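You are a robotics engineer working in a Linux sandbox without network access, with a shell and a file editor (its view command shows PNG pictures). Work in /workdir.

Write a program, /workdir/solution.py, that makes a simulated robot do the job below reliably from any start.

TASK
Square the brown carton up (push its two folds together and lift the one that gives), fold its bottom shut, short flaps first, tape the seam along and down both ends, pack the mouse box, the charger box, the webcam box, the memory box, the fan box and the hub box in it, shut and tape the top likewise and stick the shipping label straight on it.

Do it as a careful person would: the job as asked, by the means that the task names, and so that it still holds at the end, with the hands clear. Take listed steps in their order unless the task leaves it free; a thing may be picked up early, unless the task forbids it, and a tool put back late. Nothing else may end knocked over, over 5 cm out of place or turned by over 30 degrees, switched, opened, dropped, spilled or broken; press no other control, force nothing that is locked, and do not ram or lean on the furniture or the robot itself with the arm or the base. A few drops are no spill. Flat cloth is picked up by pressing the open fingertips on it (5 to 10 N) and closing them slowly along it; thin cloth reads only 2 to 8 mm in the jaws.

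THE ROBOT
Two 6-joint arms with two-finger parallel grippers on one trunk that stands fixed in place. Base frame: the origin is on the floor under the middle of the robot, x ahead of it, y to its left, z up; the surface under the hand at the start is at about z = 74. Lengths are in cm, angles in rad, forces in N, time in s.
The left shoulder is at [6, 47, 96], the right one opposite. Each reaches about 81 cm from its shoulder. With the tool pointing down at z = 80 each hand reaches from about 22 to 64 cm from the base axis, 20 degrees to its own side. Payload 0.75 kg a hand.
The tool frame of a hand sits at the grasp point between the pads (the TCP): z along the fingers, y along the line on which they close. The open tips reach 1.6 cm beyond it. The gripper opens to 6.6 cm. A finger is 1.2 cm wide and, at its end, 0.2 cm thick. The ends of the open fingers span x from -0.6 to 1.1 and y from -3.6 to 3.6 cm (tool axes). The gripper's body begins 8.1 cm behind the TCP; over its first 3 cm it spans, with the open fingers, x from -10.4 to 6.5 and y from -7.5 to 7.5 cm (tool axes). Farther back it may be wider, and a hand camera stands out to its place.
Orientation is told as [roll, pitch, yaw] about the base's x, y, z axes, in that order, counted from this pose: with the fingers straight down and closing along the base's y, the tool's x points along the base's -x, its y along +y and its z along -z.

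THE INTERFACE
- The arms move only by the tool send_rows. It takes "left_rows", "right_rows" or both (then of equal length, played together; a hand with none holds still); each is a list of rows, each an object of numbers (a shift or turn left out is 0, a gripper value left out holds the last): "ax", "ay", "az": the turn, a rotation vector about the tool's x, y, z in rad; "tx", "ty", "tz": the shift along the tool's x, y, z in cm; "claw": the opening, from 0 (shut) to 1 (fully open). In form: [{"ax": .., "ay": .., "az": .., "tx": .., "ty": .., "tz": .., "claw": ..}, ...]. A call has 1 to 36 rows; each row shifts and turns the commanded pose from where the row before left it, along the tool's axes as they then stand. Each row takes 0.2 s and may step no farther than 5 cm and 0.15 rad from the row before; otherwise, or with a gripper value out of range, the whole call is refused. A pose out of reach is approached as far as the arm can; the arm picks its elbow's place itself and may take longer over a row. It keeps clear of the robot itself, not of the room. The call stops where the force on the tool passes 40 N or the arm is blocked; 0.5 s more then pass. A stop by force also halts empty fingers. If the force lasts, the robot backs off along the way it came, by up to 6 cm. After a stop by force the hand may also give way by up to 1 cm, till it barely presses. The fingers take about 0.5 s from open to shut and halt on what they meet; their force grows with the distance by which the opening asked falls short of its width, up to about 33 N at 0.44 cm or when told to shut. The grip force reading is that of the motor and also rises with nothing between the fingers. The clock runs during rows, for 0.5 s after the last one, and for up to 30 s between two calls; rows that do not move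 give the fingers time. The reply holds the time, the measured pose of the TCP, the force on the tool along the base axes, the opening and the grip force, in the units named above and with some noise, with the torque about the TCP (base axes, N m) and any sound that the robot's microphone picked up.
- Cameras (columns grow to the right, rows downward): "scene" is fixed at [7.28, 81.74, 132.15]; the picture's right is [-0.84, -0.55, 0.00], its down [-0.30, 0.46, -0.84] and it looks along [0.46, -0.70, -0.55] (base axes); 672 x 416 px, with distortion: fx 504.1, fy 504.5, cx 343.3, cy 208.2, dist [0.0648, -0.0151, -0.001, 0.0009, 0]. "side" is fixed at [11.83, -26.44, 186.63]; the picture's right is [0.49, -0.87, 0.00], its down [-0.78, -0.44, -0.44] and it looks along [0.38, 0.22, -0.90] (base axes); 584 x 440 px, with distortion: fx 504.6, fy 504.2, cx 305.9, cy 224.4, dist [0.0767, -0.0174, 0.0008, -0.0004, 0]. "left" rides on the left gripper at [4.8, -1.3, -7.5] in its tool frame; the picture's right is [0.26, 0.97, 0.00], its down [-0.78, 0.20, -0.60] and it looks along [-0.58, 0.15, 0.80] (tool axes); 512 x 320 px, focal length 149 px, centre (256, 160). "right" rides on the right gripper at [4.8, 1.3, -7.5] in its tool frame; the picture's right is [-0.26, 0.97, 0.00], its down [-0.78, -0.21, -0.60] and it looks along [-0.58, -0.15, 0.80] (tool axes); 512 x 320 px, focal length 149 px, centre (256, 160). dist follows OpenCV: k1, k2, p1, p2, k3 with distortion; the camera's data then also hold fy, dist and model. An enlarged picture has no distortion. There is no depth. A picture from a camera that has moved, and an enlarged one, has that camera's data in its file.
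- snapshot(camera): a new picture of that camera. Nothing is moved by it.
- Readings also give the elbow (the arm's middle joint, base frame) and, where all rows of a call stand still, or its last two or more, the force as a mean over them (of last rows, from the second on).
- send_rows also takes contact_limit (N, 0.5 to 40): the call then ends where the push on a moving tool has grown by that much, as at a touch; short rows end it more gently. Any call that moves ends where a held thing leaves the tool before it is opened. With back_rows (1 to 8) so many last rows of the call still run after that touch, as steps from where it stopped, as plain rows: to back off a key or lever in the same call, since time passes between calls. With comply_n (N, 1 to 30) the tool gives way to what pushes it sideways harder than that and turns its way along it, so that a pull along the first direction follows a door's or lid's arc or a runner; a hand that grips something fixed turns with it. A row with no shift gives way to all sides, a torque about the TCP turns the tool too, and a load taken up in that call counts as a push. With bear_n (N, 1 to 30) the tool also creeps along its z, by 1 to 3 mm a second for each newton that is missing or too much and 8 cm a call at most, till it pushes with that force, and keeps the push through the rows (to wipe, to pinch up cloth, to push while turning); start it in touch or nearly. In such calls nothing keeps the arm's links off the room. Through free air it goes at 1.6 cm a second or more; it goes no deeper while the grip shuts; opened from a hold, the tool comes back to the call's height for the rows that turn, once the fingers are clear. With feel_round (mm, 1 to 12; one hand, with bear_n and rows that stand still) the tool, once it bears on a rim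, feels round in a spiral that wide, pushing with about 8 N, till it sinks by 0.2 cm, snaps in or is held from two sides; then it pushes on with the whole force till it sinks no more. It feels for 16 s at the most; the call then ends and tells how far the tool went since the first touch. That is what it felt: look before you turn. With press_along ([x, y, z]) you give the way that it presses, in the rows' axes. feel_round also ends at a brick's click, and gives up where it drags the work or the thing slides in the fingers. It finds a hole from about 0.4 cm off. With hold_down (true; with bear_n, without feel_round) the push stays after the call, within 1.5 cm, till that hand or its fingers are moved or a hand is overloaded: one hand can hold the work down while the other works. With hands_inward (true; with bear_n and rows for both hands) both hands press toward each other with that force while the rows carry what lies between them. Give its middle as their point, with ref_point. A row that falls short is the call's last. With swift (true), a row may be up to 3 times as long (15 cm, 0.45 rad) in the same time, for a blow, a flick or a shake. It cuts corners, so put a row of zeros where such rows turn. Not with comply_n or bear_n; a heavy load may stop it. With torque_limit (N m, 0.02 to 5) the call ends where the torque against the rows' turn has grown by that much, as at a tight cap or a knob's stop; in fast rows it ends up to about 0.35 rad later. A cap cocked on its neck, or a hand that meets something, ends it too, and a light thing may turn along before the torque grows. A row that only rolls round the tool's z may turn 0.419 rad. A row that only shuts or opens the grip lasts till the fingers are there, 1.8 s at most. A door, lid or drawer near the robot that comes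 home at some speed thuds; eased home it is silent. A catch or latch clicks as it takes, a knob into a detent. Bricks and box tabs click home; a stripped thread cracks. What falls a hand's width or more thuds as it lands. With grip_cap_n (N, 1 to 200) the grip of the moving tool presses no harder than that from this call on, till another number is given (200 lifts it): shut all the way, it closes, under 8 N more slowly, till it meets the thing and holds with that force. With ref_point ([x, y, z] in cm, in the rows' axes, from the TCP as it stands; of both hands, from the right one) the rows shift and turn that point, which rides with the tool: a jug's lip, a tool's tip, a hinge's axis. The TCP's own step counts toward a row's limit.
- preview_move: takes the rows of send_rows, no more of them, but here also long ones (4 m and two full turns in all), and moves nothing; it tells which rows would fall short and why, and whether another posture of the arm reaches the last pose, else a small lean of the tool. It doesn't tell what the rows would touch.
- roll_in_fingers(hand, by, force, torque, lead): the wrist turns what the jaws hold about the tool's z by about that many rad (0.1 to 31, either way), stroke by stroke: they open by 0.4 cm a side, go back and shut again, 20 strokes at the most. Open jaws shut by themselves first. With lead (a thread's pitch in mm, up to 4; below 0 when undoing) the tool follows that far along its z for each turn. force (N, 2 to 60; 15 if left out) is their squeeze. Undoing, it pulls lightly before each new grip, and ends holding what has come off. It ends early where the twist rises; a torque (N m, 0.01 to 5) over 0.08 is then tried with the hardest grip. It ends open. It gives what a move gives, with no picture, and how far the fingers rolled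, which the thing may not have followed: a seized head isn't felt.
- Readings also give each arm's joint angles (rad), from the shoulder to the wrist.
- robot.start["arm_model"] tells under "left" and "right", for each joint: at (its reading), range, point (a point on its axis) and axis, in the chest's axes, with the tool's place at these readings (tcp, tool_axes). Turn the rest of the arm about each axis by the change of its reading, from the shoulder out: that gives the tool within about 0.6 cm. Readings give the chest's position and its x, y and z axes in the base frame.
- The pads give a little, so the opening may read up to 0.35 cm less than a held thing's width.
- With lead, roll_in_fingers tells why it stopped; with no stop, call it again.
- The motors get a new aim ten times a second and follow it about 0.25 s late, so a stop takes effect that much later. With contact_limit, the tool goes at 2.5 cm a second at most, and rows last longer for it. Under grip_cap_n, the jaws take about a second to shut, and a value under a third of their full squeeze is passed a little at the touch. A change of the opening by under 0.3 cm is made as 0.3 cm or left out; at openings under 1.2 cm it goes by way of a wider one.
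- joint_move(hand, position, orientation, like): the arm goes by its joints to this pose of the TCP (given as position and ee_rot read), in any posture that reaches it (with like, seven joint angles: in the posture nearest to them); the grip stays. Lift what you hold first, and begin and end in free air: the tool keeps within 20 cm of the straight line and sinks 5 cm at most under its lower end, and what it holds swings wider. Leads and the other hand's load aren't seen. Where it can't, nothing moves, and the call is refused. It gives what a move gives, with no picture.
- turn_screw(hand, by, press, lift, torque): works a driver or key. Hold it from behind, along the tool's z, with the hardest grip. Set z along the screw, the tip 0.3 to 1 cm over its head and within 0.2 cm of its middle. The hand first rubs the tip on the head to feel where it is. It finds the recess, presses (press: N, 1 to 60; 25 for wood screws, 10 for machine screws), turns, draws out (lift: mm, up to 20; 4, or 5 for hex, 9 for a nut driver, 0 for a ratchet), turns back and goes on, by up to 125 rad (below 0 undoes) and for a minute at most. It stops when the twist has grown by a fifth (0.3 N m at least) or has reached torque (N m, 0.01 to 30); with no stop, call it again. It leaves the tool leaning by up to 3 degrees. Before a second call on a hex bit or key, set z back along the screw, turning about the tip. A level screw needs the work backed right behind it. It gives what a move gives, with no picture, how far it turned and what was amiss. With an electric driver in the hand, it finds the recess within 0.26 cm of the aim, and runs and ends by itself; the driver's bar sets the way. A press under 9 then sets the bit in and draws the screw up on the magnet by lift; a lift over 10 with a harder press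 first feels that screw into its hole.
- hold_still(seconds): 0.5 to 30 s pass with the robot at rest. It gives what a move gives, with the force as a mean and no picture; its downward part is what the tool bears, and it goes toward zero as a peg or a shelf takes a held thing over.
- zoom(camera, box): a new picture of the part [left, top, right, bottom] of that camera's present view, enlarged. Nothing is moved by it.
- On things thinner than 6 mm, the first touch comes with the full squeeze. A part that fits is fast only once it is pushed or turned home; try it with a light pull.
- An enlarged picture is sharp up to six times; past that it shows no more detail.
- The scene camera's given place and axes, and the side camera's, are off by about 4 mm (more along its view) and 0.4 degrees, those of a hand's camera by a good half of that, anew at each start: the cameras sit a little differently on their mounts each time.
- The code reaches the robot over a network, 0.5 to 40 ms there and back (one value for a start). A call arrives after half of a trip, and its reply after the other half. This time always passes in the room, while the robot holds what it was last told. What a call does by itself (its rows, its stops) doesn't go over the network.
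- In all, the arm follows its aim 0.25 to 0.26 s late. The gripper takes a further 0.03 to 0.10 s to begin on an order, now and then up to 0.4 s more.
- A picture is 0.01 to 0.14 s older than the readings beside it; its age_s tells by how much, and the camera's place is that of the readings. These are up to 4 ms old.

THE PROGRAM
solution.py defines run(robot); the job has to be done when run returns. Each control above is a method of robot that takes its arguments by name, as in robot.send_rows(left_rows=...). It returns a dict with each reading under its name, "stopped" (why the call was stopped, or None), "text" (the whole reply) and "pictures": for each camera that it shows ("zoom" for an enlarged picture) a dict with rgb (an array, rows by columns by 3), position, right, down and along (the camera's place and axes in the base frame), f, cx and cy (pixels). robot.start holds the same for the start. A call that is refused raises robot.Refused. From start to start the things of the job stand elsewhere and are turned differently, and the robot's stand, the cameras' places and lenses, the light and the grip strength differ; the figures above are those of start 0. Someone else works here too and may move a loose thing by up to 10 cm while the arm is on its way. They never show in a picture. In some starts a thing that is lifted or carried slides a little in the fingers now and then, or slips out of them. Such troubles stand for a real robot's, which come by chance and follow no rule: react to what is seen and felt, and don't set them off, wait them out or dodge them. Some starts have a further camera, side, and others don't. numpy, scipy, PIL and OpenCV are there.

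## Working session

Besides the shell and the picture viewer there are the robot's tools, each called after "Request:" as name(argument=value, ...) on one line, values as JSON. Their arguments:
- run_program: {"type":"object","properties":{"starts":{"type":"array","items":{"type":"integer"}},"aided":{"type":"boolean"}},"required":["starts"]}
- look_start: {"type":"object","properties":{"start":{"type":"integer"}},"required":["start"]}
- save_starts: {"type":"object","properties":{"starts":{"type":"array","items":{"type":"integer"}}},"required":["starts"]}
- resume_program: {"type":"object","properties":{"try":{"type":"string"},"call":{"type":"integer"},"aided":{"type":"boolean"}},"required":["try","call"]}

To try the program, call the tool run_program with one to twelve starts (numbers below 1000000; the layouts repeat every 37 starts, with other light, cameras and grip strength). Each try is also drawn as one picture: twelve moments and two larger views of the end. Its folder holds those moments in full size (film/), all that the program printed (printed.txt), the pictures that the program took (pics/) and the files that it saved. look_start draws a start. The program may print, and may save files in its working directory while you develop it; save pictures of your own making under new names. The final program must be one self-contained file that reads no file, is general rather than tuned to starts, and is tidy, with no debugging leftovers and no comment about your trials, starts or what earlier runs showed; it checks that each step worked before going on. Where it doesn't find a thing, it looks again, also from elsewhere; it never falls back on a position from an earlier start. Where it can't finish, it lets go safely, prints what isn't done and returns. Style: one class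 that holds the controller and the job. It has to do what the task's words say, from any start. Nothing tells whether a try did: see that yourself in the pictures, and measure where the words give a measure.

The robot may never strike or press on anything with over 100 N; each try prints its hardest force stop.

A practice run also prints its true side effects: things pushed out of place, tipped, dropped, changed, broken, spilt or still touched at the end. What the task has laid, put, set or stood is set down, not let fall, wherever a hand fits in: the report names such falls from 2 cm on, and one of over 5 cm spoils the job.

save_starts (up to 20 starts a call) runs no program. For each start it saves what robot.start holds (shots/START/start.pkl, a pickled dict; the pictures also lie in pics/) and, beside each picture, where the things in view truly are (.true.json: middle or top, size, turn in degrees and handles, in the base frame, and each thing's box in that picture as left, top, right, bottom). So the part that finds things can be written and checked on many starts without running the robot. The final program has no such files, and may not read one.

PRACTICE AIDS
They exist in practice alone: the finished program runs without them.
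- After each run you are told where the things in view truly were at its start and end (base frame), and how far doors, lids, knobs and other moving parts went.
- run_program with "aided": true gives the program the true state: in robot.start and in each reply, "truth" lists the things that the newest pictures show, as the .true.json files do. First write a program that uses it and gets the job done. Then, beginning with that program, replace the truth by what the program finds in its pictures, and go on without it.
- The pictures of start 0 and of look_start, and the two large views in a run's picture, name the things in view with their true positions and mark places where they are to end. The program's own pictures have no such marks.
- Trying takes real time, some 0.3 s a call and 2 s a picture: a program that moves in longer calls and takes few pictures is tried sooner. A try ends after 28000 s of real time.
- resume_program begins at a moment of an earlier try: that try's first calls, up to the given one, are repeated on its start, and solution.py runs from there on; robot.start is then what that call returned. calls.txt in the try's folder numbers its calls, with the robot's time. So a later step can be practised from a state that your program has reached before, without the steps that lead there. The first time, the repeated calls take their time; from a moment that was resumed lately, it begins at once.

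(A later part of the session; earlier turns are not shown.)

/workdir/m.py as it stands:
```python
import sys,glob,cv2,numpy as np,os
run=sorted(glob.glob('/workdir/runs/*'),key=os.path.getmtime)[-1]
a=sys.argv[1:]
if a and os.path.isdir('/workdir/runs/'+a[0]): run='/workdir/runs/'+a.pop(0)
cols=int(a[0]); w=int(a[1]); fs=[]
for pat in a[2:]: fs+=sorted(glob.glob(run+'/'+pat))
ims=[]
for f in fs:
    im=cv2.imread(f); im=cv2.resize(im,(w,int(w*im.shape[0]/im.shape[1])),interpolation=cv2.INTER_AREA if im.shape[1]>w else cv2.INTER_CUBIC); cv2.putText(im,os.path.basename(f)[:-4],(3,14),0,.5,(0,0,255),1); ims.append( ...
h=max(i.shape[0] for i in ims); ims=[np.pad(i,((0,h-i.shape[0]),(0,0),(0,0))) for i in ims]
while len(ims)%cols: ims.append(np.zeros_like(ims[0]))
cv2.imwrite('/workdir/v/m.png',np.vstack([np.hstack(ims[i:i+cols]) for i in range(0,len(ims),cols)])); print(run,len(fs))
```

View /workdir/v/ver.png

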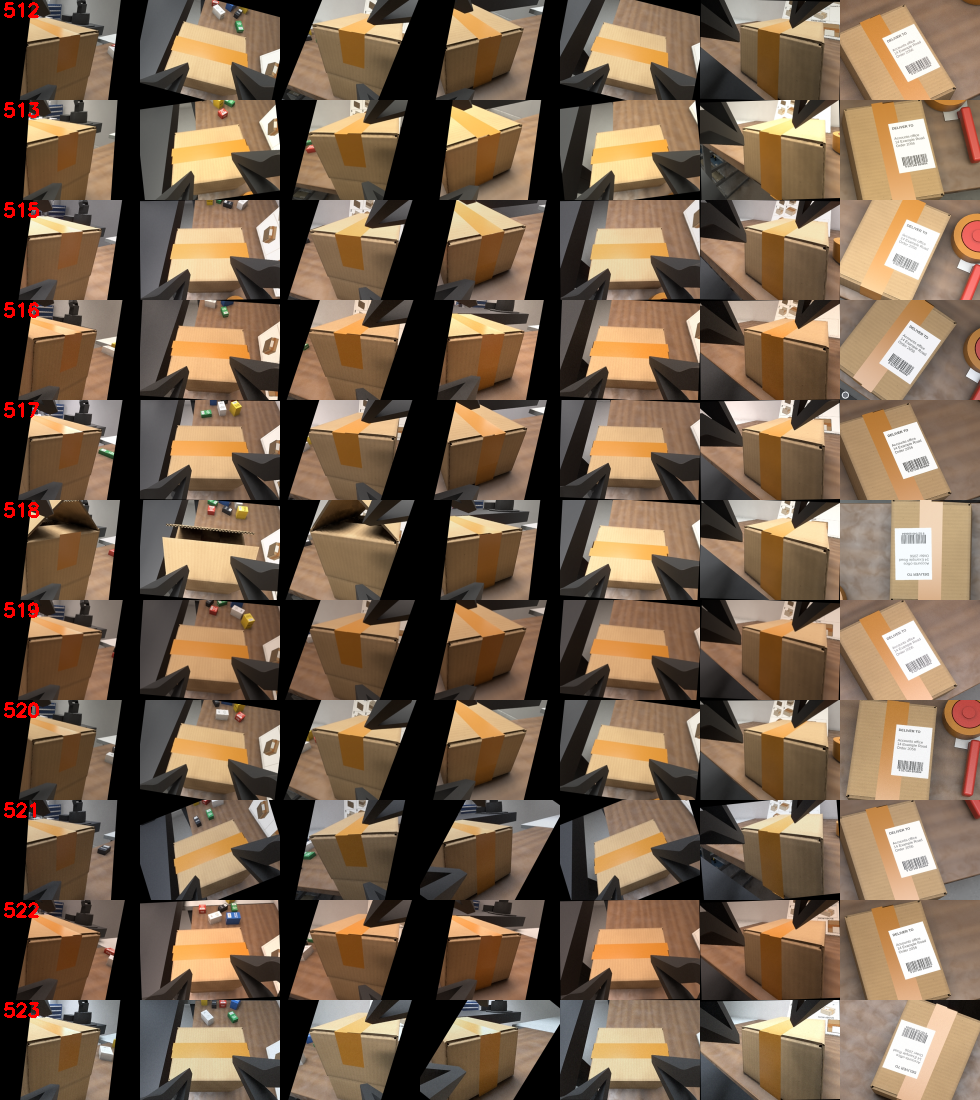

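View /workdir/runs/147_start514/film.png

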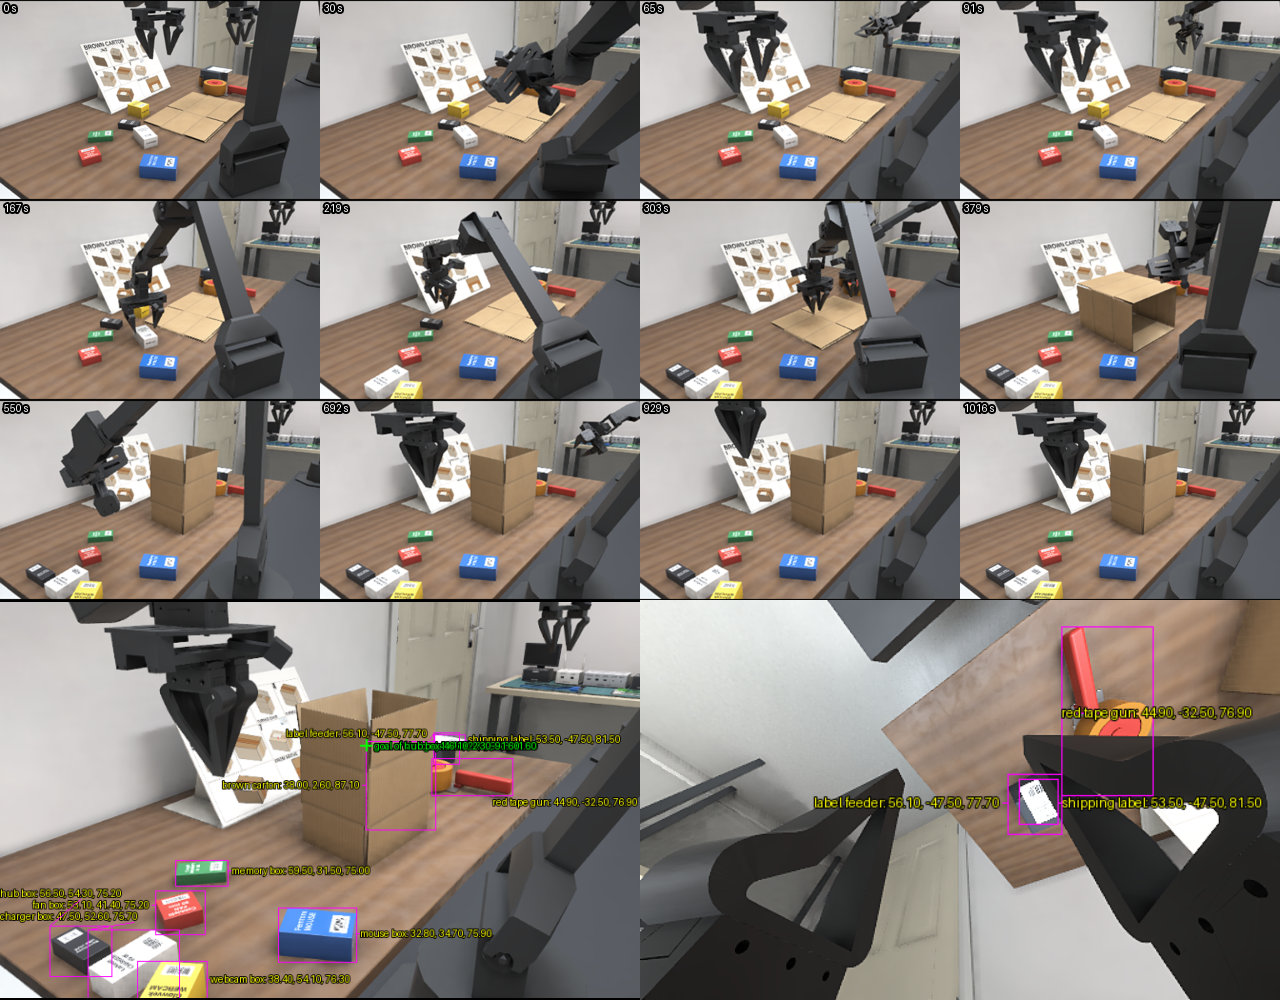

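```bash
cd /workdir && cmp solution.py x/final_147.py && echo same && ls runs | tail -30 && cat pic.py && wc -l p/*
```

```text
same
144_start504
144_start505
144_start506
144_start507
144_start508
144_start509
144_start510
144_start511
145_start478
145_start479
145_start480
145_start481
145_start482
145_start508
146_start483
146_start484
146_start485
146_start486
147_start512
147_start513
147_start514
147_start515
147_start516
147_start517
147_start518
147_start519
147_start520
147_start521
147_start522
147_start523
"""python3 pic.py RUN CALL... -> montage of the zoom pictures of these calls"""
import sys,glob,os,subprocess
d='/workdir/runs/'+sys.argv[1]
z=[int(l.split()[0]) for l in open(d+'/calls.txt') if l.split()[3].startswith('zoom')]
pics=sorted(glob.glob(d+'/pics/*_zoom.png'),key=lambda f:int(os.path.basename(f).split('_')[0]))
want=[]
for a in sys.argv[2:]:
    lo,_,hi=a.partition('-'); want+=[p for c,p in zip(z,pics) if int(lo)<=c<=int(hi or lo)]
subprocess.run(['python3','/workdir/m.py',sys.argv[1],os.environ.get('C','4'),os.environ.get('W','340')]+['pics/'+os.path.basename(p) for p in want])
   249 p/a_geo.py
   108 p/b_things.py
   346 p/c_see.py
   168 p/d_poses.py
   316 p/e_arms.py
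   203 p/f_look.py
   970 p/g_job.py
  2360 total
```

```bash
cd /workdir && ls runs/147_start518/pics | grep -n zoom | tr '\n' ' ' ; echo; cat runs/147_start518/printed.txt | tail -40; echo ------; cat runs/147_start514/printed.txt | tail -40
```

```text
9:006_zoom.json 10:006_zoom.png 11:007_zoom.json 12:007_zoom.png 13:008_zoom.json 14:008_zoom.png 15:009_zoom.json 16:009_zoom.png 17:010_zoom.json 18:010_zoom.png 19:011_zoom.json 20:011_zoom.png 21:013_zoom.json 22:013_zoom.png 23:017_zoom.json 24:017_zoom.png 25:021_zoom.json 26:021_zoom.png 27:025_zoom.json 28:025_zoom.png 29:029_zoom.json 30:029_zoom.png 31:033_zoom.json 32:033_zoom.png 33:039_zoom.json 34:039_zoom.png 35:046_zoom.json 36:046_zoom.png 37:050_zoom.json 38:050_zoom.png 39:054_zoom.json 40:054_zoom.png 41:058_zoom.json 42:058_zoom.png 43:062_zoom.json 44:062_zoom.png 45:066_zoom.json 46:066_zoom.png 47:072_zoom.json 48:072_zoom.png 49:079_zoom.json 50:079_zoom.png 51:080_zoom.json 52:080_zoom.png 53:081_zoom.json 54:081_zoom.png 55:083_zoom.json 56:083_zoom.png 57:084_zoom.json 58:084_zoom.png 59:085_zoom.json 60:085_zoom.png 61:1001_zoom.json 62:1001_zoom.png 63:1002_zoom.json 64:1002_zoom.png 65:1003_zoom.json 66:1003_zoom.png 67:1004_zoom.json 68:1004_zoom.png 69:1006_zoom.json 70:1006_zoom.png 71:1007_zoom.json 72:1007_zoom.png 73:1008_zoom.json 74:1008_zoom.png 75:100_zoom.json 76:100_zoom.png 77:1012_zoom.json 78:1012_zoom.png 79:1013_zoom.json 80:1013_zoom.png 81:1014_zoom.json 82:1014_zoom.png 83:1018_zoom.json 84:1018_zoom.png 85:1019_zoom.json 86:1019_zoom.png 87:101_zoom.json 88:101_zoom.png 89:1020_zoom.json 90:1020_zoom.png 91:1023_zoom.json 92:1023_zoom.png 93:1024_zoom.json 94:1024_zoom.png 95:1025_zoom.json 96:1025_zoom.png 97:1026_zoom.json 98:1026_zoom.png 99:1027_zoom.json 100:1027_zoom.png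 101:102_zoom.json 102:102_zoom.png 103:1036_zoom.json 104:1036_zoom.png 105:1037_zoom.json 106:1037_zoom.png 107:1038_zoom.json 108:1038_zoom.png 109:1042_zoom.json 110:1042_zoom.png 111:1043_zoom.json 112:1043_zoom.png 113:1044_zoom.json 114:1044_zoom.png 115:1049_zoom.json 116:1049_zoom.png 117:104_zoom.json 118:104_zoom.png 119:1050_zoom.json 120:1050_zoom.png 121:105_zoom.json 122:105_zoom.png 123:1063_zoom.json 124:1063_zoom.png 125:1064_zoom.json 126:1064_zoom.png 127:1065_zoom.json 128:1065_zoom.png 129:106_zoom.json 130:106_zoom.png 131:1070_zoom.json 132:1070_zoom.png 133:1071_zoom.json 134:1071_zoom.png 135:1072_zoom.json 136:1072_zoom.png 137:1077_zoom.json 138:1077_zoom.png 139:1078_zoom.json 140:1078_zoom.png 141:1079_zoom.json 142:1079_zoom.png 143:1084_zoom.json 144:1084_zoom.png 145:1085_zoom.json 146:1085_zoom.png 147:1086_zoom.json 148:1086_zoom.png 149:1087_zoom.json 150:1087_zoom.png 151:1088_zoom.json 152:1088_zoom.png 153:1091_zoom.json 154:1091_zoom.png 155:1093_zoom.json 156:1093_zoom.png 157:1095_zoom.json 158:1095_zoom.png 159:1097_zoom.json 160:1097_zoom.png 161:1098_zoom.json 162:1098_zoom.png 163:1100_zoom.json 164:1100_zoom.png 165:1101_zoom.json 166:1101_zoom.png 167:1102_zoom.json 168:1102_zoom.png 169:1110_zoom.json 170:1110_zoom.png 171:1111_zoom.json 172:1111_zoom.png 173:1113_zoom.json 174:1113_zoom.png 175:1114_zoom.json 176:1114_zoom.png 177:1127_zoom.json 178:1127_zoom.png 179:1128_zoom.json 180:1128_zoom.png 181:1129_zoom.json 182:1129_zoom.png 183:112_zoom.json 184:112_zoom.png 185:1135_zoom.json 186:1135_zoom.png 187:1136_zoom.json 188:1136_zoom.png 189:1138_zoom.json 190:1138_zoom.png 191:113_zoom.json 192:113_zoom.png 193:1140_zoom.json 194:1140_zoom.png 195:1141_zoom.json 196:1141_zoom.png 197:114_zoom.json 198:114_zoom.png 199:128_zoom.json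 200:128_zoom.png 201:129_zoom.json 202:129_zoom.png 203:130_zoom.json 204:130_zoom.png 205:133_zoom.json 206:133_zoom.png 207:134_zoom.json 208:134_zoom.png 209:135_zoom.json 210:135_zoom.png 211:139_zoom.json 212:139_zoom.png 213:140_zoom.json 214:140_zoom.png 215:141_zoom.json 216:141_zoom.png 217:156_zoom.json 218:156_zoom.png 219:157_zoom.json 220:157_zoom.png 221:158_zoom.json 222:158_zoom.png 223:161_zoom.json 224:161_zoom.png 225:162_zoom.json 226:162_zoom.png 227:163_zoom.json 228:163_zoom.png 229:165_zoom.json 230:165_zoom.png 231:166_zoom.json 232:166_zoom.png 233:167_zoom.json 234:167_zoom.png 235:181_zoom.json 236:181_zoom.png 237:182_zoom.json 238:182_zoom.png 239:183_zoom.json 240:183_zoom.png 241:187_zoom.json 242:187_zoom.png 243:188_zoom.json 244:188_zoom.png 245:189_zoom.json 246:189_zoom.png 247:191_zoom.json 248:191_zoom.png 249:192_zoom.json 250:192_zoom.png 251:193_zoom.json 252:193_zoom.png 253:208_zoom.json 254:208_zoom.png 255:209_zoom.json 256:209_zoom.png 257:210_zoom.json 258:210_zoom.png 259:214_zoom.json 260:214_zoom.png 261:215_zoom.json 262:215_zoom.png 263:216_zoom.json 264:216_zoom.png 265:220_zoom.json 266:220_zoom.png 267:221_zoom.json 268:221_zoom.png 269:222_zoom.json 270:222_zoom.png 271:238_zoom.json 272:238_zoom.png 273:239_zoom.json 274:239_zoom.png 275:240_zoom.json 276:240_zoom.png 277:243_zoom.json 278:243_zoom.png 279:244_zoom.json 280:244_zoom.png 281:245_zoom.json 282:245_zoom.png 283:246_zoom.json 284:246_zoom.png 285:252_zoom.json 286:252_zoom.png 287:253_zoom.json 288:253_zoom.png 289:254_zoom.json 290:254_zoom.png 291:255_zoom.json 292:255_zoom.png 293:259_zoom.json 294:259_zoom.png 295:260_zoom.json 296:260_zoom.png 297:261_zoom.json 298:261_zoom.png 299:262_zoom.json 300:262_zoom.png 301:274_zoom.json 302:274_zoom.png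 303:275_zoom.json 304:275_zoom.png 305:276_zoom.json 306:276_zoom.png 307:277_zoom.json 308:277_zoom.png 309:281_zoom.json 310:281_zoom.png 311:282_zoom.json 312:282_zoom.png 313:283_zoom.json 314:283_zoom.png 315:294_zoom.json 316:294_zoom.png 317:295_zoom.json 318:295_zoom.png 319:296_zoom.json 320:296_zoom.png 321:302_zoom.json 322:302_zoom.png 323:303_zoom.json 324:303_zoom.png 325:304_zoom.json 326:304_zoom.png 327:314_zoom.json 328:314_zoom.png 329:315_zoom.json 330:315_zoom.png 331:316_zoom.json 332:316_zoom.png 333:318_zoom.json 334:318_zoom.png 335:319_zoom.json 336:319_zoom.png 337:320_zoom.json 338:320_zoom.png 339:332_zoom.json 340:332_zoom.png 341:333_zoom.json 342:333_zoom.png 343:334_zoom.json 344:334_zoom.png 345:339_zoom.json 346:339_zoom.png 347:340_zoom.json 348:340_zoom.png 349:341_zoom.json 350:341_zoom.png 351:353_zoom.json 352:353_zoom.png 353:354_zoom.json 354:354_zoom.png 355:355_zoom.json 356:355_zoom.png 357:361_zoom.json 358:361_zoom.png 359:362_zoom.json 360:362_zoom.png 361:363_zoom.json 362:363_zoom.png 363:366_zoom.json 364:366_zoom.png 365:367_zoom.json 366:367_zoom.png 367:368_zoom.json 368:368_zoom.png 369:369_zoom.json 370:369_zoom.png 371:373_zoom.json 372:373_zoom.png 373:374_zoom.json 374:374_zoom.png 375:375_zoom.json 376:375_zoom.png 377:376_zoom.json 378:376_zoom.png 379:381_zoom.json 380:381_zoom.png 381:382_zoom.json 382:382_zoom.png 383:383_zoom.json 384:383_zoom.png 385:384_zoom.json 386:384_zoom.png 387:386_zoom.json 388:386_zoom.png 389:387_zoom.json 390:387_zoom.png 391:388_zoom.json 392:388_zoom.png 393:390_zoom.json 394:390_zoom.png 395:391_zoom.json 396:391_zoom.png 397:392_zoom.json 398:392_zoom.png 399:396_zoom.json 400:396_zoom.png 401:397_zoom.json 402:397_zoom.png 403:398_zoom.json 404:398_zoom.png 405:402_zoom.json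 406:402_zoom.png 407:403_zoom.json 408:403_zoom.png 409:404_zoom.json 410:404_zoom.png 411:405_zoom.json 412:405_zoom.png 413:406_zoom.json 414:406_zoom.png 415:415_zoom.json 416:415_zoom.png 417:416_zoom.json 418:416_zoom.png 419:417_zoom.json 420:417_zoom.png 421:421_zoom.json 422:421_zoom.png 423:422_zoom.json 424:422_zoom.png 425:423_zoom.json 426:423_zoom.png 427:428_zoom.json 428:428_zoom.png 429:429_zoom.json 430:429_zoom.png 431:442_zoom.json 432:442_zoom.png 433:443_zoom.json 434:443_zoom.png 435:444_zoom.json 436:444_zoom.png 437:448_zoom.json 438:448_zoom.png 439:449_zoom.json 440:449_zoom.png 441:450_zoom.json 442:450_zoom.png 443:455_zoom.json 444:455_zoom.png 445:456_zoom.json 446:456_zoom.png 447:457_zoom.json 448:457_zoom.png 449:461_zoom.json 450:461_zoom.png 451:462_zoom.json 452:462_zoom.png 453:463_zoom.json 454:463_zoom.png 455:468_zoom.json 456:468_zoom.png 457:469_zoom.json 458:469_zoom.png 459:470_zoom.json 460:470_zoom.png 461:475_zoom.json 462:475_zoom.png 463:476_zoom.json 464:476_zoom.png 465:477_zoom.json 466:477_zoom.png 467:478_zoom.json 468:478_zoom.png 469:479_zoom.json 470:479_zoom.png 471:482_zoom.json 472:482_zoom.png 473:484_zoom.json 474:484_zoom.png 475:487_zoom.json 476:487_zoom.png 477:491_zoom.json 478:491_zoom.png 479:492_zoom.json 480:492_zoom.png 481:500_zoom.json 482:500_zoom.png 483:501_zoom.json 484:501_zoom.png 485:504_zoom.json 486:504_zoom.png 487:505_zoom.json 488:505_zoom.png 489:506_zoom.json 490:506_zoom.png 491:507_zoom.json 492:507_zoom.png 493:513_zoom.json 494:513_zoom.png 495:514_zoom.json 496:514_zoom.png 497:515_zoom.json 498:515_zoom.png 499:516_zoom.json 500:516_zoom.png 501:523_zoom.json 502:523_zoom.png 503:524_zoom.json 504:524_zoom.png 505:525_zoom.json 506:525_zoom.png 507:530_zoom.json 508:530_zoom.png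 509:531_zoom.json 510:531_zoom.png 511:532_zoom.json 512:532_zoom.png 513:536_zoom.json 514:536_zoom.png 515:537_zoom.json 516:537_zoom.png 517:538_zoom.json 518:538_zoom.png 519:541_zoom.json 520:541_zoom.png 521:542_zoom.json 522:542_zoom.png 523:543_zoom.json 524:543_zoom.png 525:544_zoom.json 526:544_zoom.png 527:545_zoom.json 528:545_zoom.png 529:553_zoom.json 530:553_zoom.png 531:554_zoom.json 532:554_zoom.png 533:555_zoom.json 534:555_zoom.png 535:560_zoom.json 536:560_zoom.png 537:561_zoom.json 538:561_zoom.png 539:562_zoom.json 540:562_zoom.png 541:566_zoom.json 542:566_zoom.png 543:567_zoom.json 544:567_zoom.png 545:568_zoom.json 546:568_zoom.png 547:572_zoom.json 548:572_zoom.png 549:573_zoom.json 550:573_zoom.png 551:574_zoom.json 552:574_zoom.png 553:579_zoom.json 554:579_zoom.png 555:580_zoom.json 556:580_zoom.png 557:594_zoom.json 558:594_zoom.png 559:595_zoom.json 560:595_zoom.png 561:596_zoom.json 562:596_zoom.png 563:600_zoom.json 564:600_zoom.png 565:601_zoom.json 566:601_zoom.png 567:602_zoom.json 568:602_zoom.png 569:607_zoom.json 570:607_zoom.png 571:608_zoom.json 572:608_zoom.png 573:609_zoom.json 574:609_zoom.png 575:615_zoom.json 576:615_zoom.png 577:616_zoom.json 578:616_zoom.png 579:617_zoom.json 580:617_zoom.png 581:618_zoom.json 582:618_zoom.png 583:619_zoom.json 584:619_zoom.png 585:622_zoom.json 586:622_zoom.png 587:624_zoom.json 588:624_zoom.png 589:627_zoom.json 590:627_zoom.png 591:630_zoom.json 592:630_zoom.png 593:631_zoom.json 594:631_zoom.png 595:635_zoom.json 596:635_zoom.png 597:636_zoom.json 598:636_zoom.png 599:637_zoom.json 600:637_zoom.png 601:638_zoom.json 602:638_zoom.png 603:655_zoom.json 604:655_zoom.png 605:656_zoom.json 606:656_zoom.png 607:657_zoom.json 608:657_zoom.png 609:658_zoom.json 610:658_zoom.png 611:661_zoom.json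 612:661_zoom.png 613:662_zoom.json 614:662_zoom.png 615:663_zoom.json 616:663_zoom.png 617:664_zoom.json 618:664_zoom.png 619:673_zoom.json 620:673_zoom.png 621:674_zoom.json 622:674_zoom.png 623:675_zoom.json 624:675_zoom.png 625:676_zoom.json 626:676_zoom.png 627:679_zoom.json 628:679_zoom.png 629:680_zoom.json 630:680_zoom.png 631:681_zoom.json 632:681_zoom.png 633:685_zoom.json 634:685_zoom.png 635:686_zoom.json 636:686_zoom.png 637:687_zoom.json 638:687_zoom.png 639:692_zoom.json 640:692_zoom.png 641:693_zoom.json 642:693_zoom.png 643:694_zoom.json 644:694_zoom.png 645:696_zoom.json 646:696_zoom.png 647:697_zoom.json 648:697_zoom.png 649:698_zoom.json 650:698_zoom.png 651:719_zoom.json 652:719_zoom.png 653:720_zoom.json 654:720_zoom.png 655:721_zoom.json 656:721_zoom.png 657:724_zoom.json 658:724_zoom.png 659:725_zoom.json 660:725_zoom.png 661:726_zoom.json 662:726_zoom.png 663:729_zoom.json 664:729_zoom.png 665:730_zoom.json 666:730_zoom.png 667:731_zoom.json 668:731_zoom.png 669:736_zoom.json 670:736_zoom.png 671:737_zoom.json 672:737_zoom.png 673:738_zoom.json 674:738_zoom.png 675:740_zoom.json 676:740_zoom.png 677:741_zoom.json 678:741_zoom.png 679:742_zoom.json 680:742_zoom.png 681:759_zoom.json 682:759_zoom.png 683:760_zoom.json 684:760_zoom.png 685:761_zoom.json 686:761_zoom.png 687:764_zoom.json 688:764_zoom.png 689:765_zoom.json 690:765_zoom.png 691:766_zoom.json 692:766_zoom.png 693:769_zoom.json 694:769_zoom.png 695:770_zoom.json 696:770_zoom.png 697:771_zoom.json 698:771_zoom.png 699:776_zoom.json 700:776_zoom.png 701:777_zoom.json 702:777_zoom.png 703:779_zoom.json 704:779_zoom.png 705:781_zoom.json 706:781_zoom.png 707:782_zoom.json 708:782_zoom.png 709:783_zoom.json 710:783_zoom.png 711:803_zoom.json 712:803_zoom.png 713:804_zoom.json 714:804_zoom.png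 715:805_zoom.json 716:805_zoom.png 717:808_zoom.json 718:808_zoom.png 719:809_zoom.json 720:809_zoom.png 721:810_zoom.json 722:810_zoom.png 723:815_zoom.json 724:815_zoom.png 725:816_zoom.json 726:816_zoom.png 727:817_zoom.json 728:817_zoom.png 729:818_zoom.json 730:818_zoom.png 731:819_zoom.json 732:819_zoom.png 733:820_zoom.json 734:820_zoom.png 735:822_zoom.json 736:822_zoom.png 737:823_zoom.json 738:823_zoom.png 739:824_zoom.json 740:824_zoom.png 741:826_zoom.json 742:826_zoom.png 743:827_zoom.json 744:827_zoom.png 745:828_zoom.json 746:828_zoom.png 747:833_zoom.json 748:833_zoom.png 749:834_zoom.json 750:834_zoom.png 751:835_zoom.json 752:835_zoom.png 753:837_zoom.json 754:837_zoom.png 755:838_zoom.json 756:838_zoom.png 757:839_zoom.json 758:839_zoom.png 759:856_zoom.json 760:856_zoom.png 761:857_zoom.json 762:857_zoom.png 763:858_zoom.json 764:858_zoom.png 765:863_zoom.json 766:863_zoom.png 767:864_zoom.json 768:864_zoom.png 769:865_zoom.json 770:865_zoom.png 771:868_zoom.json 772:868_zoom.png 773:869_zoom.json 774:869_zoom.png 775:870_zoom.json 776:870_zoom.png 777:872_zoom.json 778:872_zoom.png 779:873_zoom.json 780:873_zoom.png 781:874_zoom.json 782:874_zoom.png 783:879_zoom.json 784:879_zoom.png 785:880_zoom.json 786:880_zoom.png 787:881_zoom.json 788:881_zoom.png 789:883_zoom.json 790:883_zoom.png 791:884_zoom.json 792:884_zoom.png 793:885_zoom.json 794:885_zoom.png 795:905_zoom.json 796:905_zoom.png 797:906_zoom.json 798:906_zoom.png 799:907_zoom.json 800:907_zoom.png 801:910_zoom.json 802:910_zoom.png 803:911_zoom.json 804:911_zoom.png 805:912_zoom.json 806:912_zoom.png 807:914_zoom.json 808:914_zoom.png 809:915_zoom.json 810:915_zoom.png 811:916_zoom.json 812:916_zoom.png 813:922_zoom.json 814:922_zoom.png 815:923_zoom.json 816:923_zoom.png 817:924_zoom.json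 818:924_zoom.png 819:926_zoom.json 820:926_zoom.png 821:927_zoom.json 822:927_zoom.png 823:928_zoom.json 824:928_zoom.png 825:946_zoom.json 826:946_zoom.png 827:947_zoom.json 828:947_zoom.png 829:948_zoom.json 830:948_zoom.png 831:952_zoom.json 832:952_zoom.png 833:953_zoom.json 834:953_zoom.png 835:954_zoom.json 836:954_zoom.png 837:955_zoom.json 838:955_zoom.png 839:964_zoom.json 840:964_zoom.png 841:965_zoom.json 842:965_zoom.png 843:966_zoom.json 844:966_zoom.png 845:967_zoom.json 846:967_zoom.png 847:971_zoom.json 848:971_zoom.png 849:972_zoom.json 850:972_zoom.png 851:973_zoom.json 852:973_zoom.png 853:978_zoom.json 854:978_zoom.png 855:979_zoom.json 856:979_zoom.png 857:980_zoom.json 858:980_zoom.png 859:983_zoom.json 860:983_zoom.png 861:984_zoom.json 862:984_zoom.png 863:985_zoom.json 864:985_zoom.png 865:986_zoom.json 866:986_zoom.png 867:993_zoom.json 868:993_zoom.png 869:994_zoom.json 870:994_zoom.png 871:995_zoom.json 872:995_zoom.png 873:996_zoom.json 874:996_zoom.png 
Trouble: the tape does not run all along the seam and down both ends
------
Trouble: a pose is out of reach
Trouble: a pose is out of reach
Trouble: there is no room for the fingers at the hub box
Trouble: the arm stopped short (stopped in row 5 (right hand): the force on the tool passed its limit at 40 N (the readings are from after the stop); the commanded pose is now the measured one)
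Trouble: the carton is not to be seen
Trouble: the carton is not to be seen
Trouble: the carton is not to be seen
Trouble: the carton is not to be seen
Trouble: the carton is not to be seen
Trouble: the carton is not to be seen
Not done: stand it up; fold the short bottom flaps; shut and tape the bottom; turn the carton over; spread its long flaps; pack the hub box; pack the fan box; pack the memory box; pack the webcam box; pack the mouse box; pack the charger box; fold the short top flaps; push the carton to the tape gun; shut and tape the top; peel the label off; lay it on the carton; press it down; take the hands away
```

```bash
cd /workdir && python3 pic.py 147_start518 615-632 && sed -n 1,330p p/g_job.py
```

```text
/workdir/runs/147_start518 7
    # ------------------------------------------------------------ the boxes

    def lay_out_work(self):
        """Chooses the places where the carton is opened, stood up, taped and packed, clear of the tape gun.

        If the gun lies too far left for the arm to hold it out over the carton, it is to move over a little.
        """
        gun, feeder = self.things['gun'], solids_of(self.things['feeder'])
        solids = solids_of(gun)
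        edge = corners(solids)[..., 1].max()
        shift = np.clip(edge + 16, 0, min(3.8, gap_between(lattice(solids, 1), feeder) - 1)) if edge > -14.5 else 0
        self.gun_home, edge = shifted(gun.pose, -shift * ACROSS), edge - shift
        hand_edge = hand_points(compose(self.gun_home, AT_HANDLE), ROUND_HANDLE)[:, 1].max()
        self.stand_place = vec(38.3, max(0, edge + 16), 0)
        self.tape_place = vec(37.6, max(-6, edge + 10, hand_edge + 9.6), 0)
        self.packing_place = vec(37.5, np.clip(edge + 24, 6, 9.5), 0)
        for y in max(9, edge + 31) + np.arange(10):
            self.flat_place = vec(44.3, y, TABLE), turn(UP * np.radians(-100))
            hand = hand_points(compose(self.flat_place, at_fold(-1, 28.5, .1, .55)), FULL_OPENING)
            if gap_between(hand + shift * ACROSS, solids) > 1:
                break

    def work_room(self):
        """The room that the carton and the left hand need."""
        y = self.flat_place[0][1]
        return np.array([block((0, -90, 70), (110, max(27, y + 16), 99)), block((0, 0, 77), (110, y + 19, 99)),
                         block((28, 0, 78), (44, 47, 99))])

    def room_for(self, hand, pose, opening, others, spare=.8):
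        """How much room the hand has at a box, up to 1 cm; below zero if it cannot get there with reach to spare."""
        farther = shifted(pose, spare * unit(pose[0] - SHOULDER[hand]))
        if self.leeway(hand, [shifted(pose, 8 * UP), shifted(farther, 8 * UP), farther, pose])[0] < .18:
            return -1
        points = hand_points(pose, opening)
        way_up = np.vstack([points + rise * UP for rise in (0, 3, 6)])
        return min(1, gap_between(way_up, np.vstack([PLATFORM, others])),
                   points[-len(BODY_POINTS):, 2].min() - TABLE - .5)

    def best_grasp(self, hand, name):
        """The cost, the pose in the box's axes and the opening of the best way to take a box."""
        item, size, others, best = self.things[name], BOXES[name], self.solids(name), (9, None, None)
        for lean, flip in itertools.product(LEANS, range(4)):
            if awkwardness(lean) >= best[0]:
                break
            for shift in {0, -np.sign(lean[0]) * (size[flip % 2] / 2 - 1.6)}:
                way = gripping(size, flip, .5, shift, *lean)
                room = self.room_for(hand, compose(item.pose, way[0]), way[1], others) if way else -1
                cost = awkwardness(lean) + .02 * abs(shift) + 2 * (1 - room)
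                if room > .1 and cost < best[0]:
                    best = cost, *way
        return best

    def packing_grasp(self, name, things):
        """The box's pose, turned so that it can be taken for packing, and how it is taken; None if it cannot."""
        plan, size, names = PACKING[name], BOXES[name], list(PACKING)
        grasp, opening = gripping(size, 2, plan.lift, plan.shift)
        later = names[names.index(name) + 1:] + ['carton']
        others = np.vstack([solids_of(item) for other, item in things.items() if other in later])
        poses = [compose(things[name].pose, (0 * UP, turn(UP * SQUARE * flip)))
                 for flip in range(0, 4, 1 if size[0] == size[1] else 2)]
        rooms = [self.room_for(LEFT, compose(pose, grasp), opening, others) for pose in poses]
        return (poses[np.argmax(rooms)], grasp, opening) if max(rooms) > .4 else None

    def in_the_way(self, name, things):
        points = lattice(solids_of(things[name]), 2)
        return gap_between(points, self.work_room()) < 0 or not self.packing_grasp(name, things)

    def free_places(self, name):
        """Poses on the table where the box is out of the way and can be taken for packing."""
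        size, found = BOXES[name], []
        others = np.vstack([self.solids(name), grown(self.work_room(), -.7)])
        places = grid(vec(46, 52.5, TABLE + size[2] / 2), 13.5, 22.5, 1.5).reshape(-1, 3)
        off_wood = np.clip(places[:, 1] + 6 - self.wood_end, 0, 6) * (3 if name == 'charger' else .3)
        for yaw in np.radians(np.arange(0, 180, 30)):
            points = lattice(solids_of(thing(name, 0 * UP, yaw)), 2.5)
            gaps = distances((places[:, None] + points).reshape(-1, 3), others).min(0).reshape(len(places), -1).min(1)
            costs = np.abs(gaps - 2.8) + np.interp(places[:, 1], (30, 54, 64, 75), (1, 0, 0, 3)) + off_wood
            found += [(cost, place, yaw) for cost, gap, place in zip(costs, gaps, places) if gap > 1.5]
        rest = {other: item for other, item in self.things.items() if other != name}
        settled = [other for other in BOXES if other in rest and not self.in_the_way(other, rest)]
        for _, place, yaw in sorted(found, key=lambda entry: entry[0]):
            things = {**rest, name: thing(name, place, yaw)}
            if all(self.packing_grasp(other, things) for other in [name] + settled):
                yield from ((place, turn(UP * angle)) for angle in (yaw, yaw + np.pi))

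    def handover_places(self, name):
        """Poses on top of the flat carton where the left hand can take over a box from the right one."""
        carton = self.things['carton'].pose
        places = [compose(carton, (vec(u, v, 1.15 + BOXES[name][2] / 2), np.eye(3)))[0] for u in range(0, 17, 2)
                  for v in (-4, 0, 4)]
        for place in sorted(places, key=lambda place: norm(place[:2] - (40, 4))):
            yield from ((place, turn(UP * yaw)) for yaw in np.radians(np.arange(0, 360, 30)))

    def take_box(self, hand, name, grasp, opening):
        frame = self.close_in(hand, name, grasp, opening, 3)
        if self.room_for(hand, compose(frame, grasp), opening, self.solids(name), 0) < -.1:
            raise RuntimeError(f'there is no room for the fingers at the {name} box')
        self.move({hand: [grasp]}, 6, frame)
        if norm(self.lag(hand)) > 1.2:
            raise RuntimeError(f'the fingers do not get round the {name} box')
        self.grip(hand, 0)
        place, axes = compose(inverse(self.at(hand)), frame)
        across = np.abs(axes[1, :2]).argmax()
        if not BOXES[name][across] - .55 < self.width(hand) < opening - .3:
            raise RuntimeError(f'the {name} box is not in the fingers')
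        self.things[name].pose, self.taken_from = compose(self.at(hand), (place * (1, 0, 1), axes)), frame
        self.hold(hand, name, 1.)
        self.move({hand: [shifted(self.aim(hand), 7 * UP)]}, 12)
        if self.width(hand) < BOXES[name][across] + .2:
            flush = turn(np.cross(axes[:, across], ACROSS * np.sign(axes[1, across]))) @ axes
            self.things[name].pose = compose(self.at(hand), (place * (1, 0, 1), flush))
            self.hold(hand, name, 1.)

    def set_box_down(self, hand):
        """Sets the held box down out of the way, or within the reach of the left hand; else back where it lay."""
        name = self.arm[hand].held
        opening, others = min(FULL_OPENING, self.width(hand) + 1.5), self.solids(name)
        places = self.free_places(name) if hand == LEFT else self.handover_places(name)
        roomy = (place for place in places if self.room_for(hand, self.holding(hand, place), opening, others) > .3)
        place = next(roomy, self.taken_from)
        pose = self.holding(hand, place)
        self.approach(hand, [shifted(pose, 8 * UP), pose])
        self.lower_box(hand, pose)
        self.release(hand, opening)
        self.things[name].pose = place
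        self.move({hand: [shifted(pose, 7 * UP)]}, 12)
        self.find(name, [hand])

    def lower_box(self, hand, pose):
        """One that has swung down in the fingers touches early, and is laid over on the end that it touches with."""
        if self.lower(hand, shifted(pose, 2 * UP)):
            self.settle(hand, within=.3)
        else:
            back = -np.copysign(1, self.arm[hand].grasp[0][0]) * unit(at_height(pose[1][:, 0], 0))
            rise = self.aim(hand)[0][2] - pose[0][2]
            self.move({hand: [shifted(pose, rise * mix(UP, back, angle)) for angle in (.3, .6, .9)]}, 3)
        self.move({hand: [pose]}, 4)

    def set_down_aslant(self, hand, up):
        """Lets go of a box that is held by its edge when it leans so far that it settles on its face."""
        name = self.arm[hand].held
        size, opening, others = BOXES[name], self.width(hand) + 1, self.solids(name)
        balance = np.arctan2(size @ np.abs(up), size[2])
        foot, tilt = -size * (up + UP) / 2, turn(min(.75, balance - .25) * np.cross(up, UP))
        for place in self.free_places(name) if hand == LEFT else self.handover_places(name):
            pose = self.holding(hand, compose(place, (foot - tilt @ foot + .1 * UP, tilt)))
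            clear = shifted(pose, -3.5 * pose[1][:, 2])
            if all(self.room_for(hand, at, opening, others) > .3 for at in (pose, clear)):
                self.approach(hand, [shifted(pose, 8 * UP), pose, clear, shifted(clear, 6 * UP)])
                self.lower_box(hand, pose)
                self.release(hand, opening)
                self.things[name].pose = place
                return self.move({hand: [clear, shifted(clear, 6 * UP)]}, 5)
        raise RuntimeError(f'there is no room to lay the {name} box down')

    def tip_over(self, name):
        """Takes a box that stands on edge by its top and lays it down. Gives the hand, if one has room for that."""
        (place, axes), size, others = self.things[name].pose, BOXES[name], self.solids(name)
        up, along, opening = axes[2].round(), np.cross(UP, axes[:, 2]), min(FULL_OPENING, size[2] + 2.4)
        upright = place, turn(np.cross(axes @ up, UP)) @ axes
        for hand, lean, flip in itertools.product(HANDS, (0, .3, -.3), (1, -1)):
            grasp = fingertips(place + (size @ np.abs(up) / 2 - 1.8) * UP, mix(-UP, along, lean), flip * along)
            if self.room_for(hand, grasp, opening, others) > .3:
                self.approach(hand, [shifted(grasp, 8 * UP), grasp], opening=opening)
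                self.move({hand: [shifted(grasp, 3.5 * UP)]}, 10)
                self.settle(hand)
                self.grip(hand, 0 if self.lower(hand, grasp) else opening)
                if abs(self.width(hand) - size[2]) < .55:
                    self.things[name].pose = self.taken_from = upright
                    self.hold(hand, name, 1.)
                else:
                    self.release(hand, opening)
                self.move({hand: [shifted(grasp, 7 * UP)]}, 12)
                if self.arm[hand].held:
                    self.set_down_aslant(hand, up)
                return hand

    def push_over(self, name):
        """Pushes a box over to the side with more room, or the gun onto its plate. Gives the hand, if one can."""
        (place, axes), others = self.things[name].pose, self.solids(name)
        solids, way = solids_of(self.things[name]), -unit(at_height(axes[:, 2], 0))
        ways = sorted((way, -way), key=lambda way: -gap_between(at_height(place + 5 * way, TABLE + 1)[None], others))
        if name == 'gun':
            place, solids, ways = place + axes @ ROLL, placed(TAPE_ROLL, (place, axes)), [way]
        ends = corners(solids).reshape(-1, 3)
        height, behind = np.ptp(ends[:, 2]), np.ptp(ends @ way) / 2 + 1.5
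        beyond = max(2.5, height / 2)
        for way, lean, hand, flip in itertools.product(ways, (0, .3, .6), HANDS, (1, -1)):
            fingers = mix(-UP, unit(at_height(place - SHOULDER[hand], 0)), lean), flip * np.cross(way, UP)
            run = [fingertips(at_height(place + along * way, TABLE + rise), *fingers) for along, rise in
                   ((-behind, height + 4), (-behind, .72 * height), (beyond, height), (beyond, height + 5))]
            if all(self.room_for(hand, pose, 0, others) > .3 for pose in run[1:3]):
                self.approach(hand, run, opening=0)
                self.settle(hand)
                self.move({hand: run[1:]}, 4)
                return hand

    def lay_flat(self, name):
        on_edge = name in BOXES and np.abs(self.things[name].pose[1][2, :2]).max() > .98
        if hand := on_edge and self.tip_over(name) or self.push_over(name):
            self.find_fallen(name, hand)
        if upset(self.things[name]):
            raise RuntimeError(f'the {name} cannot be laid flat')

    def move_box(self, names):
        """Moves the one of these boxes that is easiest to take; if they are hemmed in, the box nearest to them."""
        points = np.vstack([lattice(solids_of(self.things[name]), 2) for name in names])
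        gaps = {name: gap_between(points, solids_of(item)) for name, item in self.things.items() if name in BOXES}
        neighbours = [[name] for name in sorted(gaps, key=gaps.get) if name not in names and gaps[name] < 6]
        for choice, hand in itertools.product([names] + neighbours, HANDS):
            name, (_, grasp, opening) = min(((name, self.best_grasp(hand, name)) for name in choice),
                                            key=lambda entry: entry[1][0])
            if grasp:
                self.park(*(other for other in HANDS if other != hand))
                self.take_box(hand, name, grasp, opening)
                return self.set_box_down(hand)
        raise RuntimeError(f'neither hand can take the {names[0]} box')

    def make_room(self):
        for _ in range(2 * len(BOXES)):
            names = [name for name in BOXES if self.in_the_way(name, self.things)]
            if not names:
                return self.slide_gun_home()
            self.move_box(names)
        raise RuntimeError('the boxes are still in the way')

    def in_carton(self, name):
        place = compose(inverse(self.things['carton'].pose), self.things[name].pose)[0]
        return (np.abs(place) < (HALF_LENGTH, HALF_WIDTH, SHORT_HINGE - 1)).all()

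    def pack(self, name):
        """Sets a box down in the carton. One that has fallen in is set down anew if the fingers can get at it."""
        plan = PACKING[name]
        self.park(RIGHT)
        if self.in_carton(name) and (upset(self.things[name]) or not self.best_grasp(LEFT, name)[1]):
            del self.things[name]
            return
        for _ in BOXES:
            if way := self.packing_grasp(name, self.things):
                break
            self.move_box([name])
        else:
            raise RuntimeError(f'the {name} box cannot be taken for packing')
        self.things[name].pose, grasp, opening = way
        self.take_box(LEFT, name, grasp, opening)
        carton, planned = self.things['carton'].pose, compose(packed(name), grasp)
        height = CARRYING_HEIGHT - carton[0][2]
        over = lifted(shifted(planned, plan.aside * ACROSS), height)
        entry = vec(over[0][0] / 2, 19, height), over[1]
        self.approach(LEFT, [entry, over, planned], carton)
        carton = self.find('carton', [LEFT]).pose
        self.move({LEFT: [over]}, 15, carton)
        self.gauge(LEFT, vec(.7, .05, .7, .02, .15, .02))
        slid = self.arm[LEFT].grasp[0] - inverse(grasp)[0]
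        if norm(slid) > 1.2 or norm(turn_of(self.arm[LEFT].grasp[1] @ grasp[1])) > .2:
            raise RuntimeError(f'the {name} box has slid in the fingers')
        goal = shifted(planned, -planned[1] @ slid)
        above = shifted(goal, (5.6 if plan.aside else 4) * UP)
        self.lower_into_carton(shifted(above, plan.aside * ACROSS))
        self.settle(LEFT, within=.15)
        self.move({LEFT: [above]}, 4, carton)
        self.lower_into_carton(goal)
        self.release(LEFT, self.width(LEFT) + .9)
        lying = plan.place + (FLOOR + BOXES[name][2] / 2) * UP, turn(UP * heading(plan.way))
        self.things[name].pose = compose(carton, lying)
        if name == 'webcam':
            carton = self.nudge_to_wall(goal, carton)
        self.move({LEFT: [lifted(goal, height)]}, 10, carton)
        self.check_packed(name)
        del self.things[name]
        self.move({LEFT: [entry]}, 15, carton)

    def lower_into_carton(self, pose):
        if not self.lower(LEFT, compose(self.things['carton'].pose, pose)):
            raise RuntimeError(f'the {self.arm[LEFT].held} box does not go down into the carton')

    def nudge_to_wall(self, let_go, carton):
        """Pushes the box that was just let go up to the left wall, which leaves room for a long one beside it."""
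        along = (let_go[0] + TIP * let_go[1][:, 2])[0]
        over, beside, pushed = ((vec(along, across, FLOOR + height) - TIP * let_go[1][:, 2], let_go[1])
                                for across, height in ((0, 7), (0, 3.4), (3.2, 3.4)))
        self.move({LEFT: [shifted(let_go, 4 * UP), over]}, 10, carton)
        self.grip(LEFT, 0)
        carton = self.find('carton', [LEFT]).pose
        self.move({LEFT: [over]}, 10, carton)
        self.settle(LEFT)
        self.move({LEFT: [beside, pushed, shifted(pushed, -ACROSS), over]}, 4, carton)
        return carton

    def check_packed(self, name):
        item = self.things[name]
        views = self.look(item.pose[0], 9, [LEFT])
        colour = max(search(item, [view], [evidence(view, item, self.solids(name))], 2, [0])[1] for view in views)
        if colour < .2 and not self.spot(name, item, views):
            raise RuntimeError(f'the {name} box does not lie at its place in the carton')

    # ------------------------------------------------------------ squaring the carton up

    def touch(self, hand, frames):
        """A pose of the fingertips on the flat carton that they can keep while it slides through these poses."""
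        middle, along = (0, range(-8, 3, 2)) if hand == LEFT else (22, range(20, 25, 2))
        for u, v in sorted(itertools.product(along, range(-10, 11, 2)), key=lambda at: np.hypot(at[0] - middle, at[1])):
            for lean in 0, .1:
                pose = fingertips(vec(u, v, 1.1), mix(-UP, SIDE[hand] * AHEAD, lean), -ACROSS)
                run = [compose(frame, shifted(pose, rise * UP)) for frame in frames for rise in (5, 0)]
                if min(place[0] for place, _ in run) > min(31, frames[0][0][0]) and self.posture(hand, run) is not None:
                    return pose
        return None

    def drag_carton(self):
        """Slides the flat carton, under the fingertips, to where both hands have room at its folds."""
        for _ in range(5):
            start, end = self.things['carton'].pose, self.flat_place
            askew = norm(turn_of(start[1] @ end[1].T)) > .08
            if norm(start[0] - end[0]) < 1.5 and not askew:
                return
            between = start[0] + (end[0] - start[0]) * ACROSS, start[1]
            ways = [(HANDS, [between, end]), (HANDS, [(start[0], end[1])]),
                    ([LEFT], [between, (end[0] - 5 * AHEAD, start[1])])]
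            for hands, frames in ways if askew else [([LEFT], [between, (end[0], start[1])])]:
                touches = {hand: self.touch(hand, [start] + frames) for hand in hands}
                if all(touches.values()):
                    break
            else:
                raise RuntimeError('the flat carton is out of reach')

            def at(rise, *frames):
                return {hand: [compose(frame, shifted(pose, rise * UP)) for frame in frames]
                        for hand, pose in touches.items()}
```

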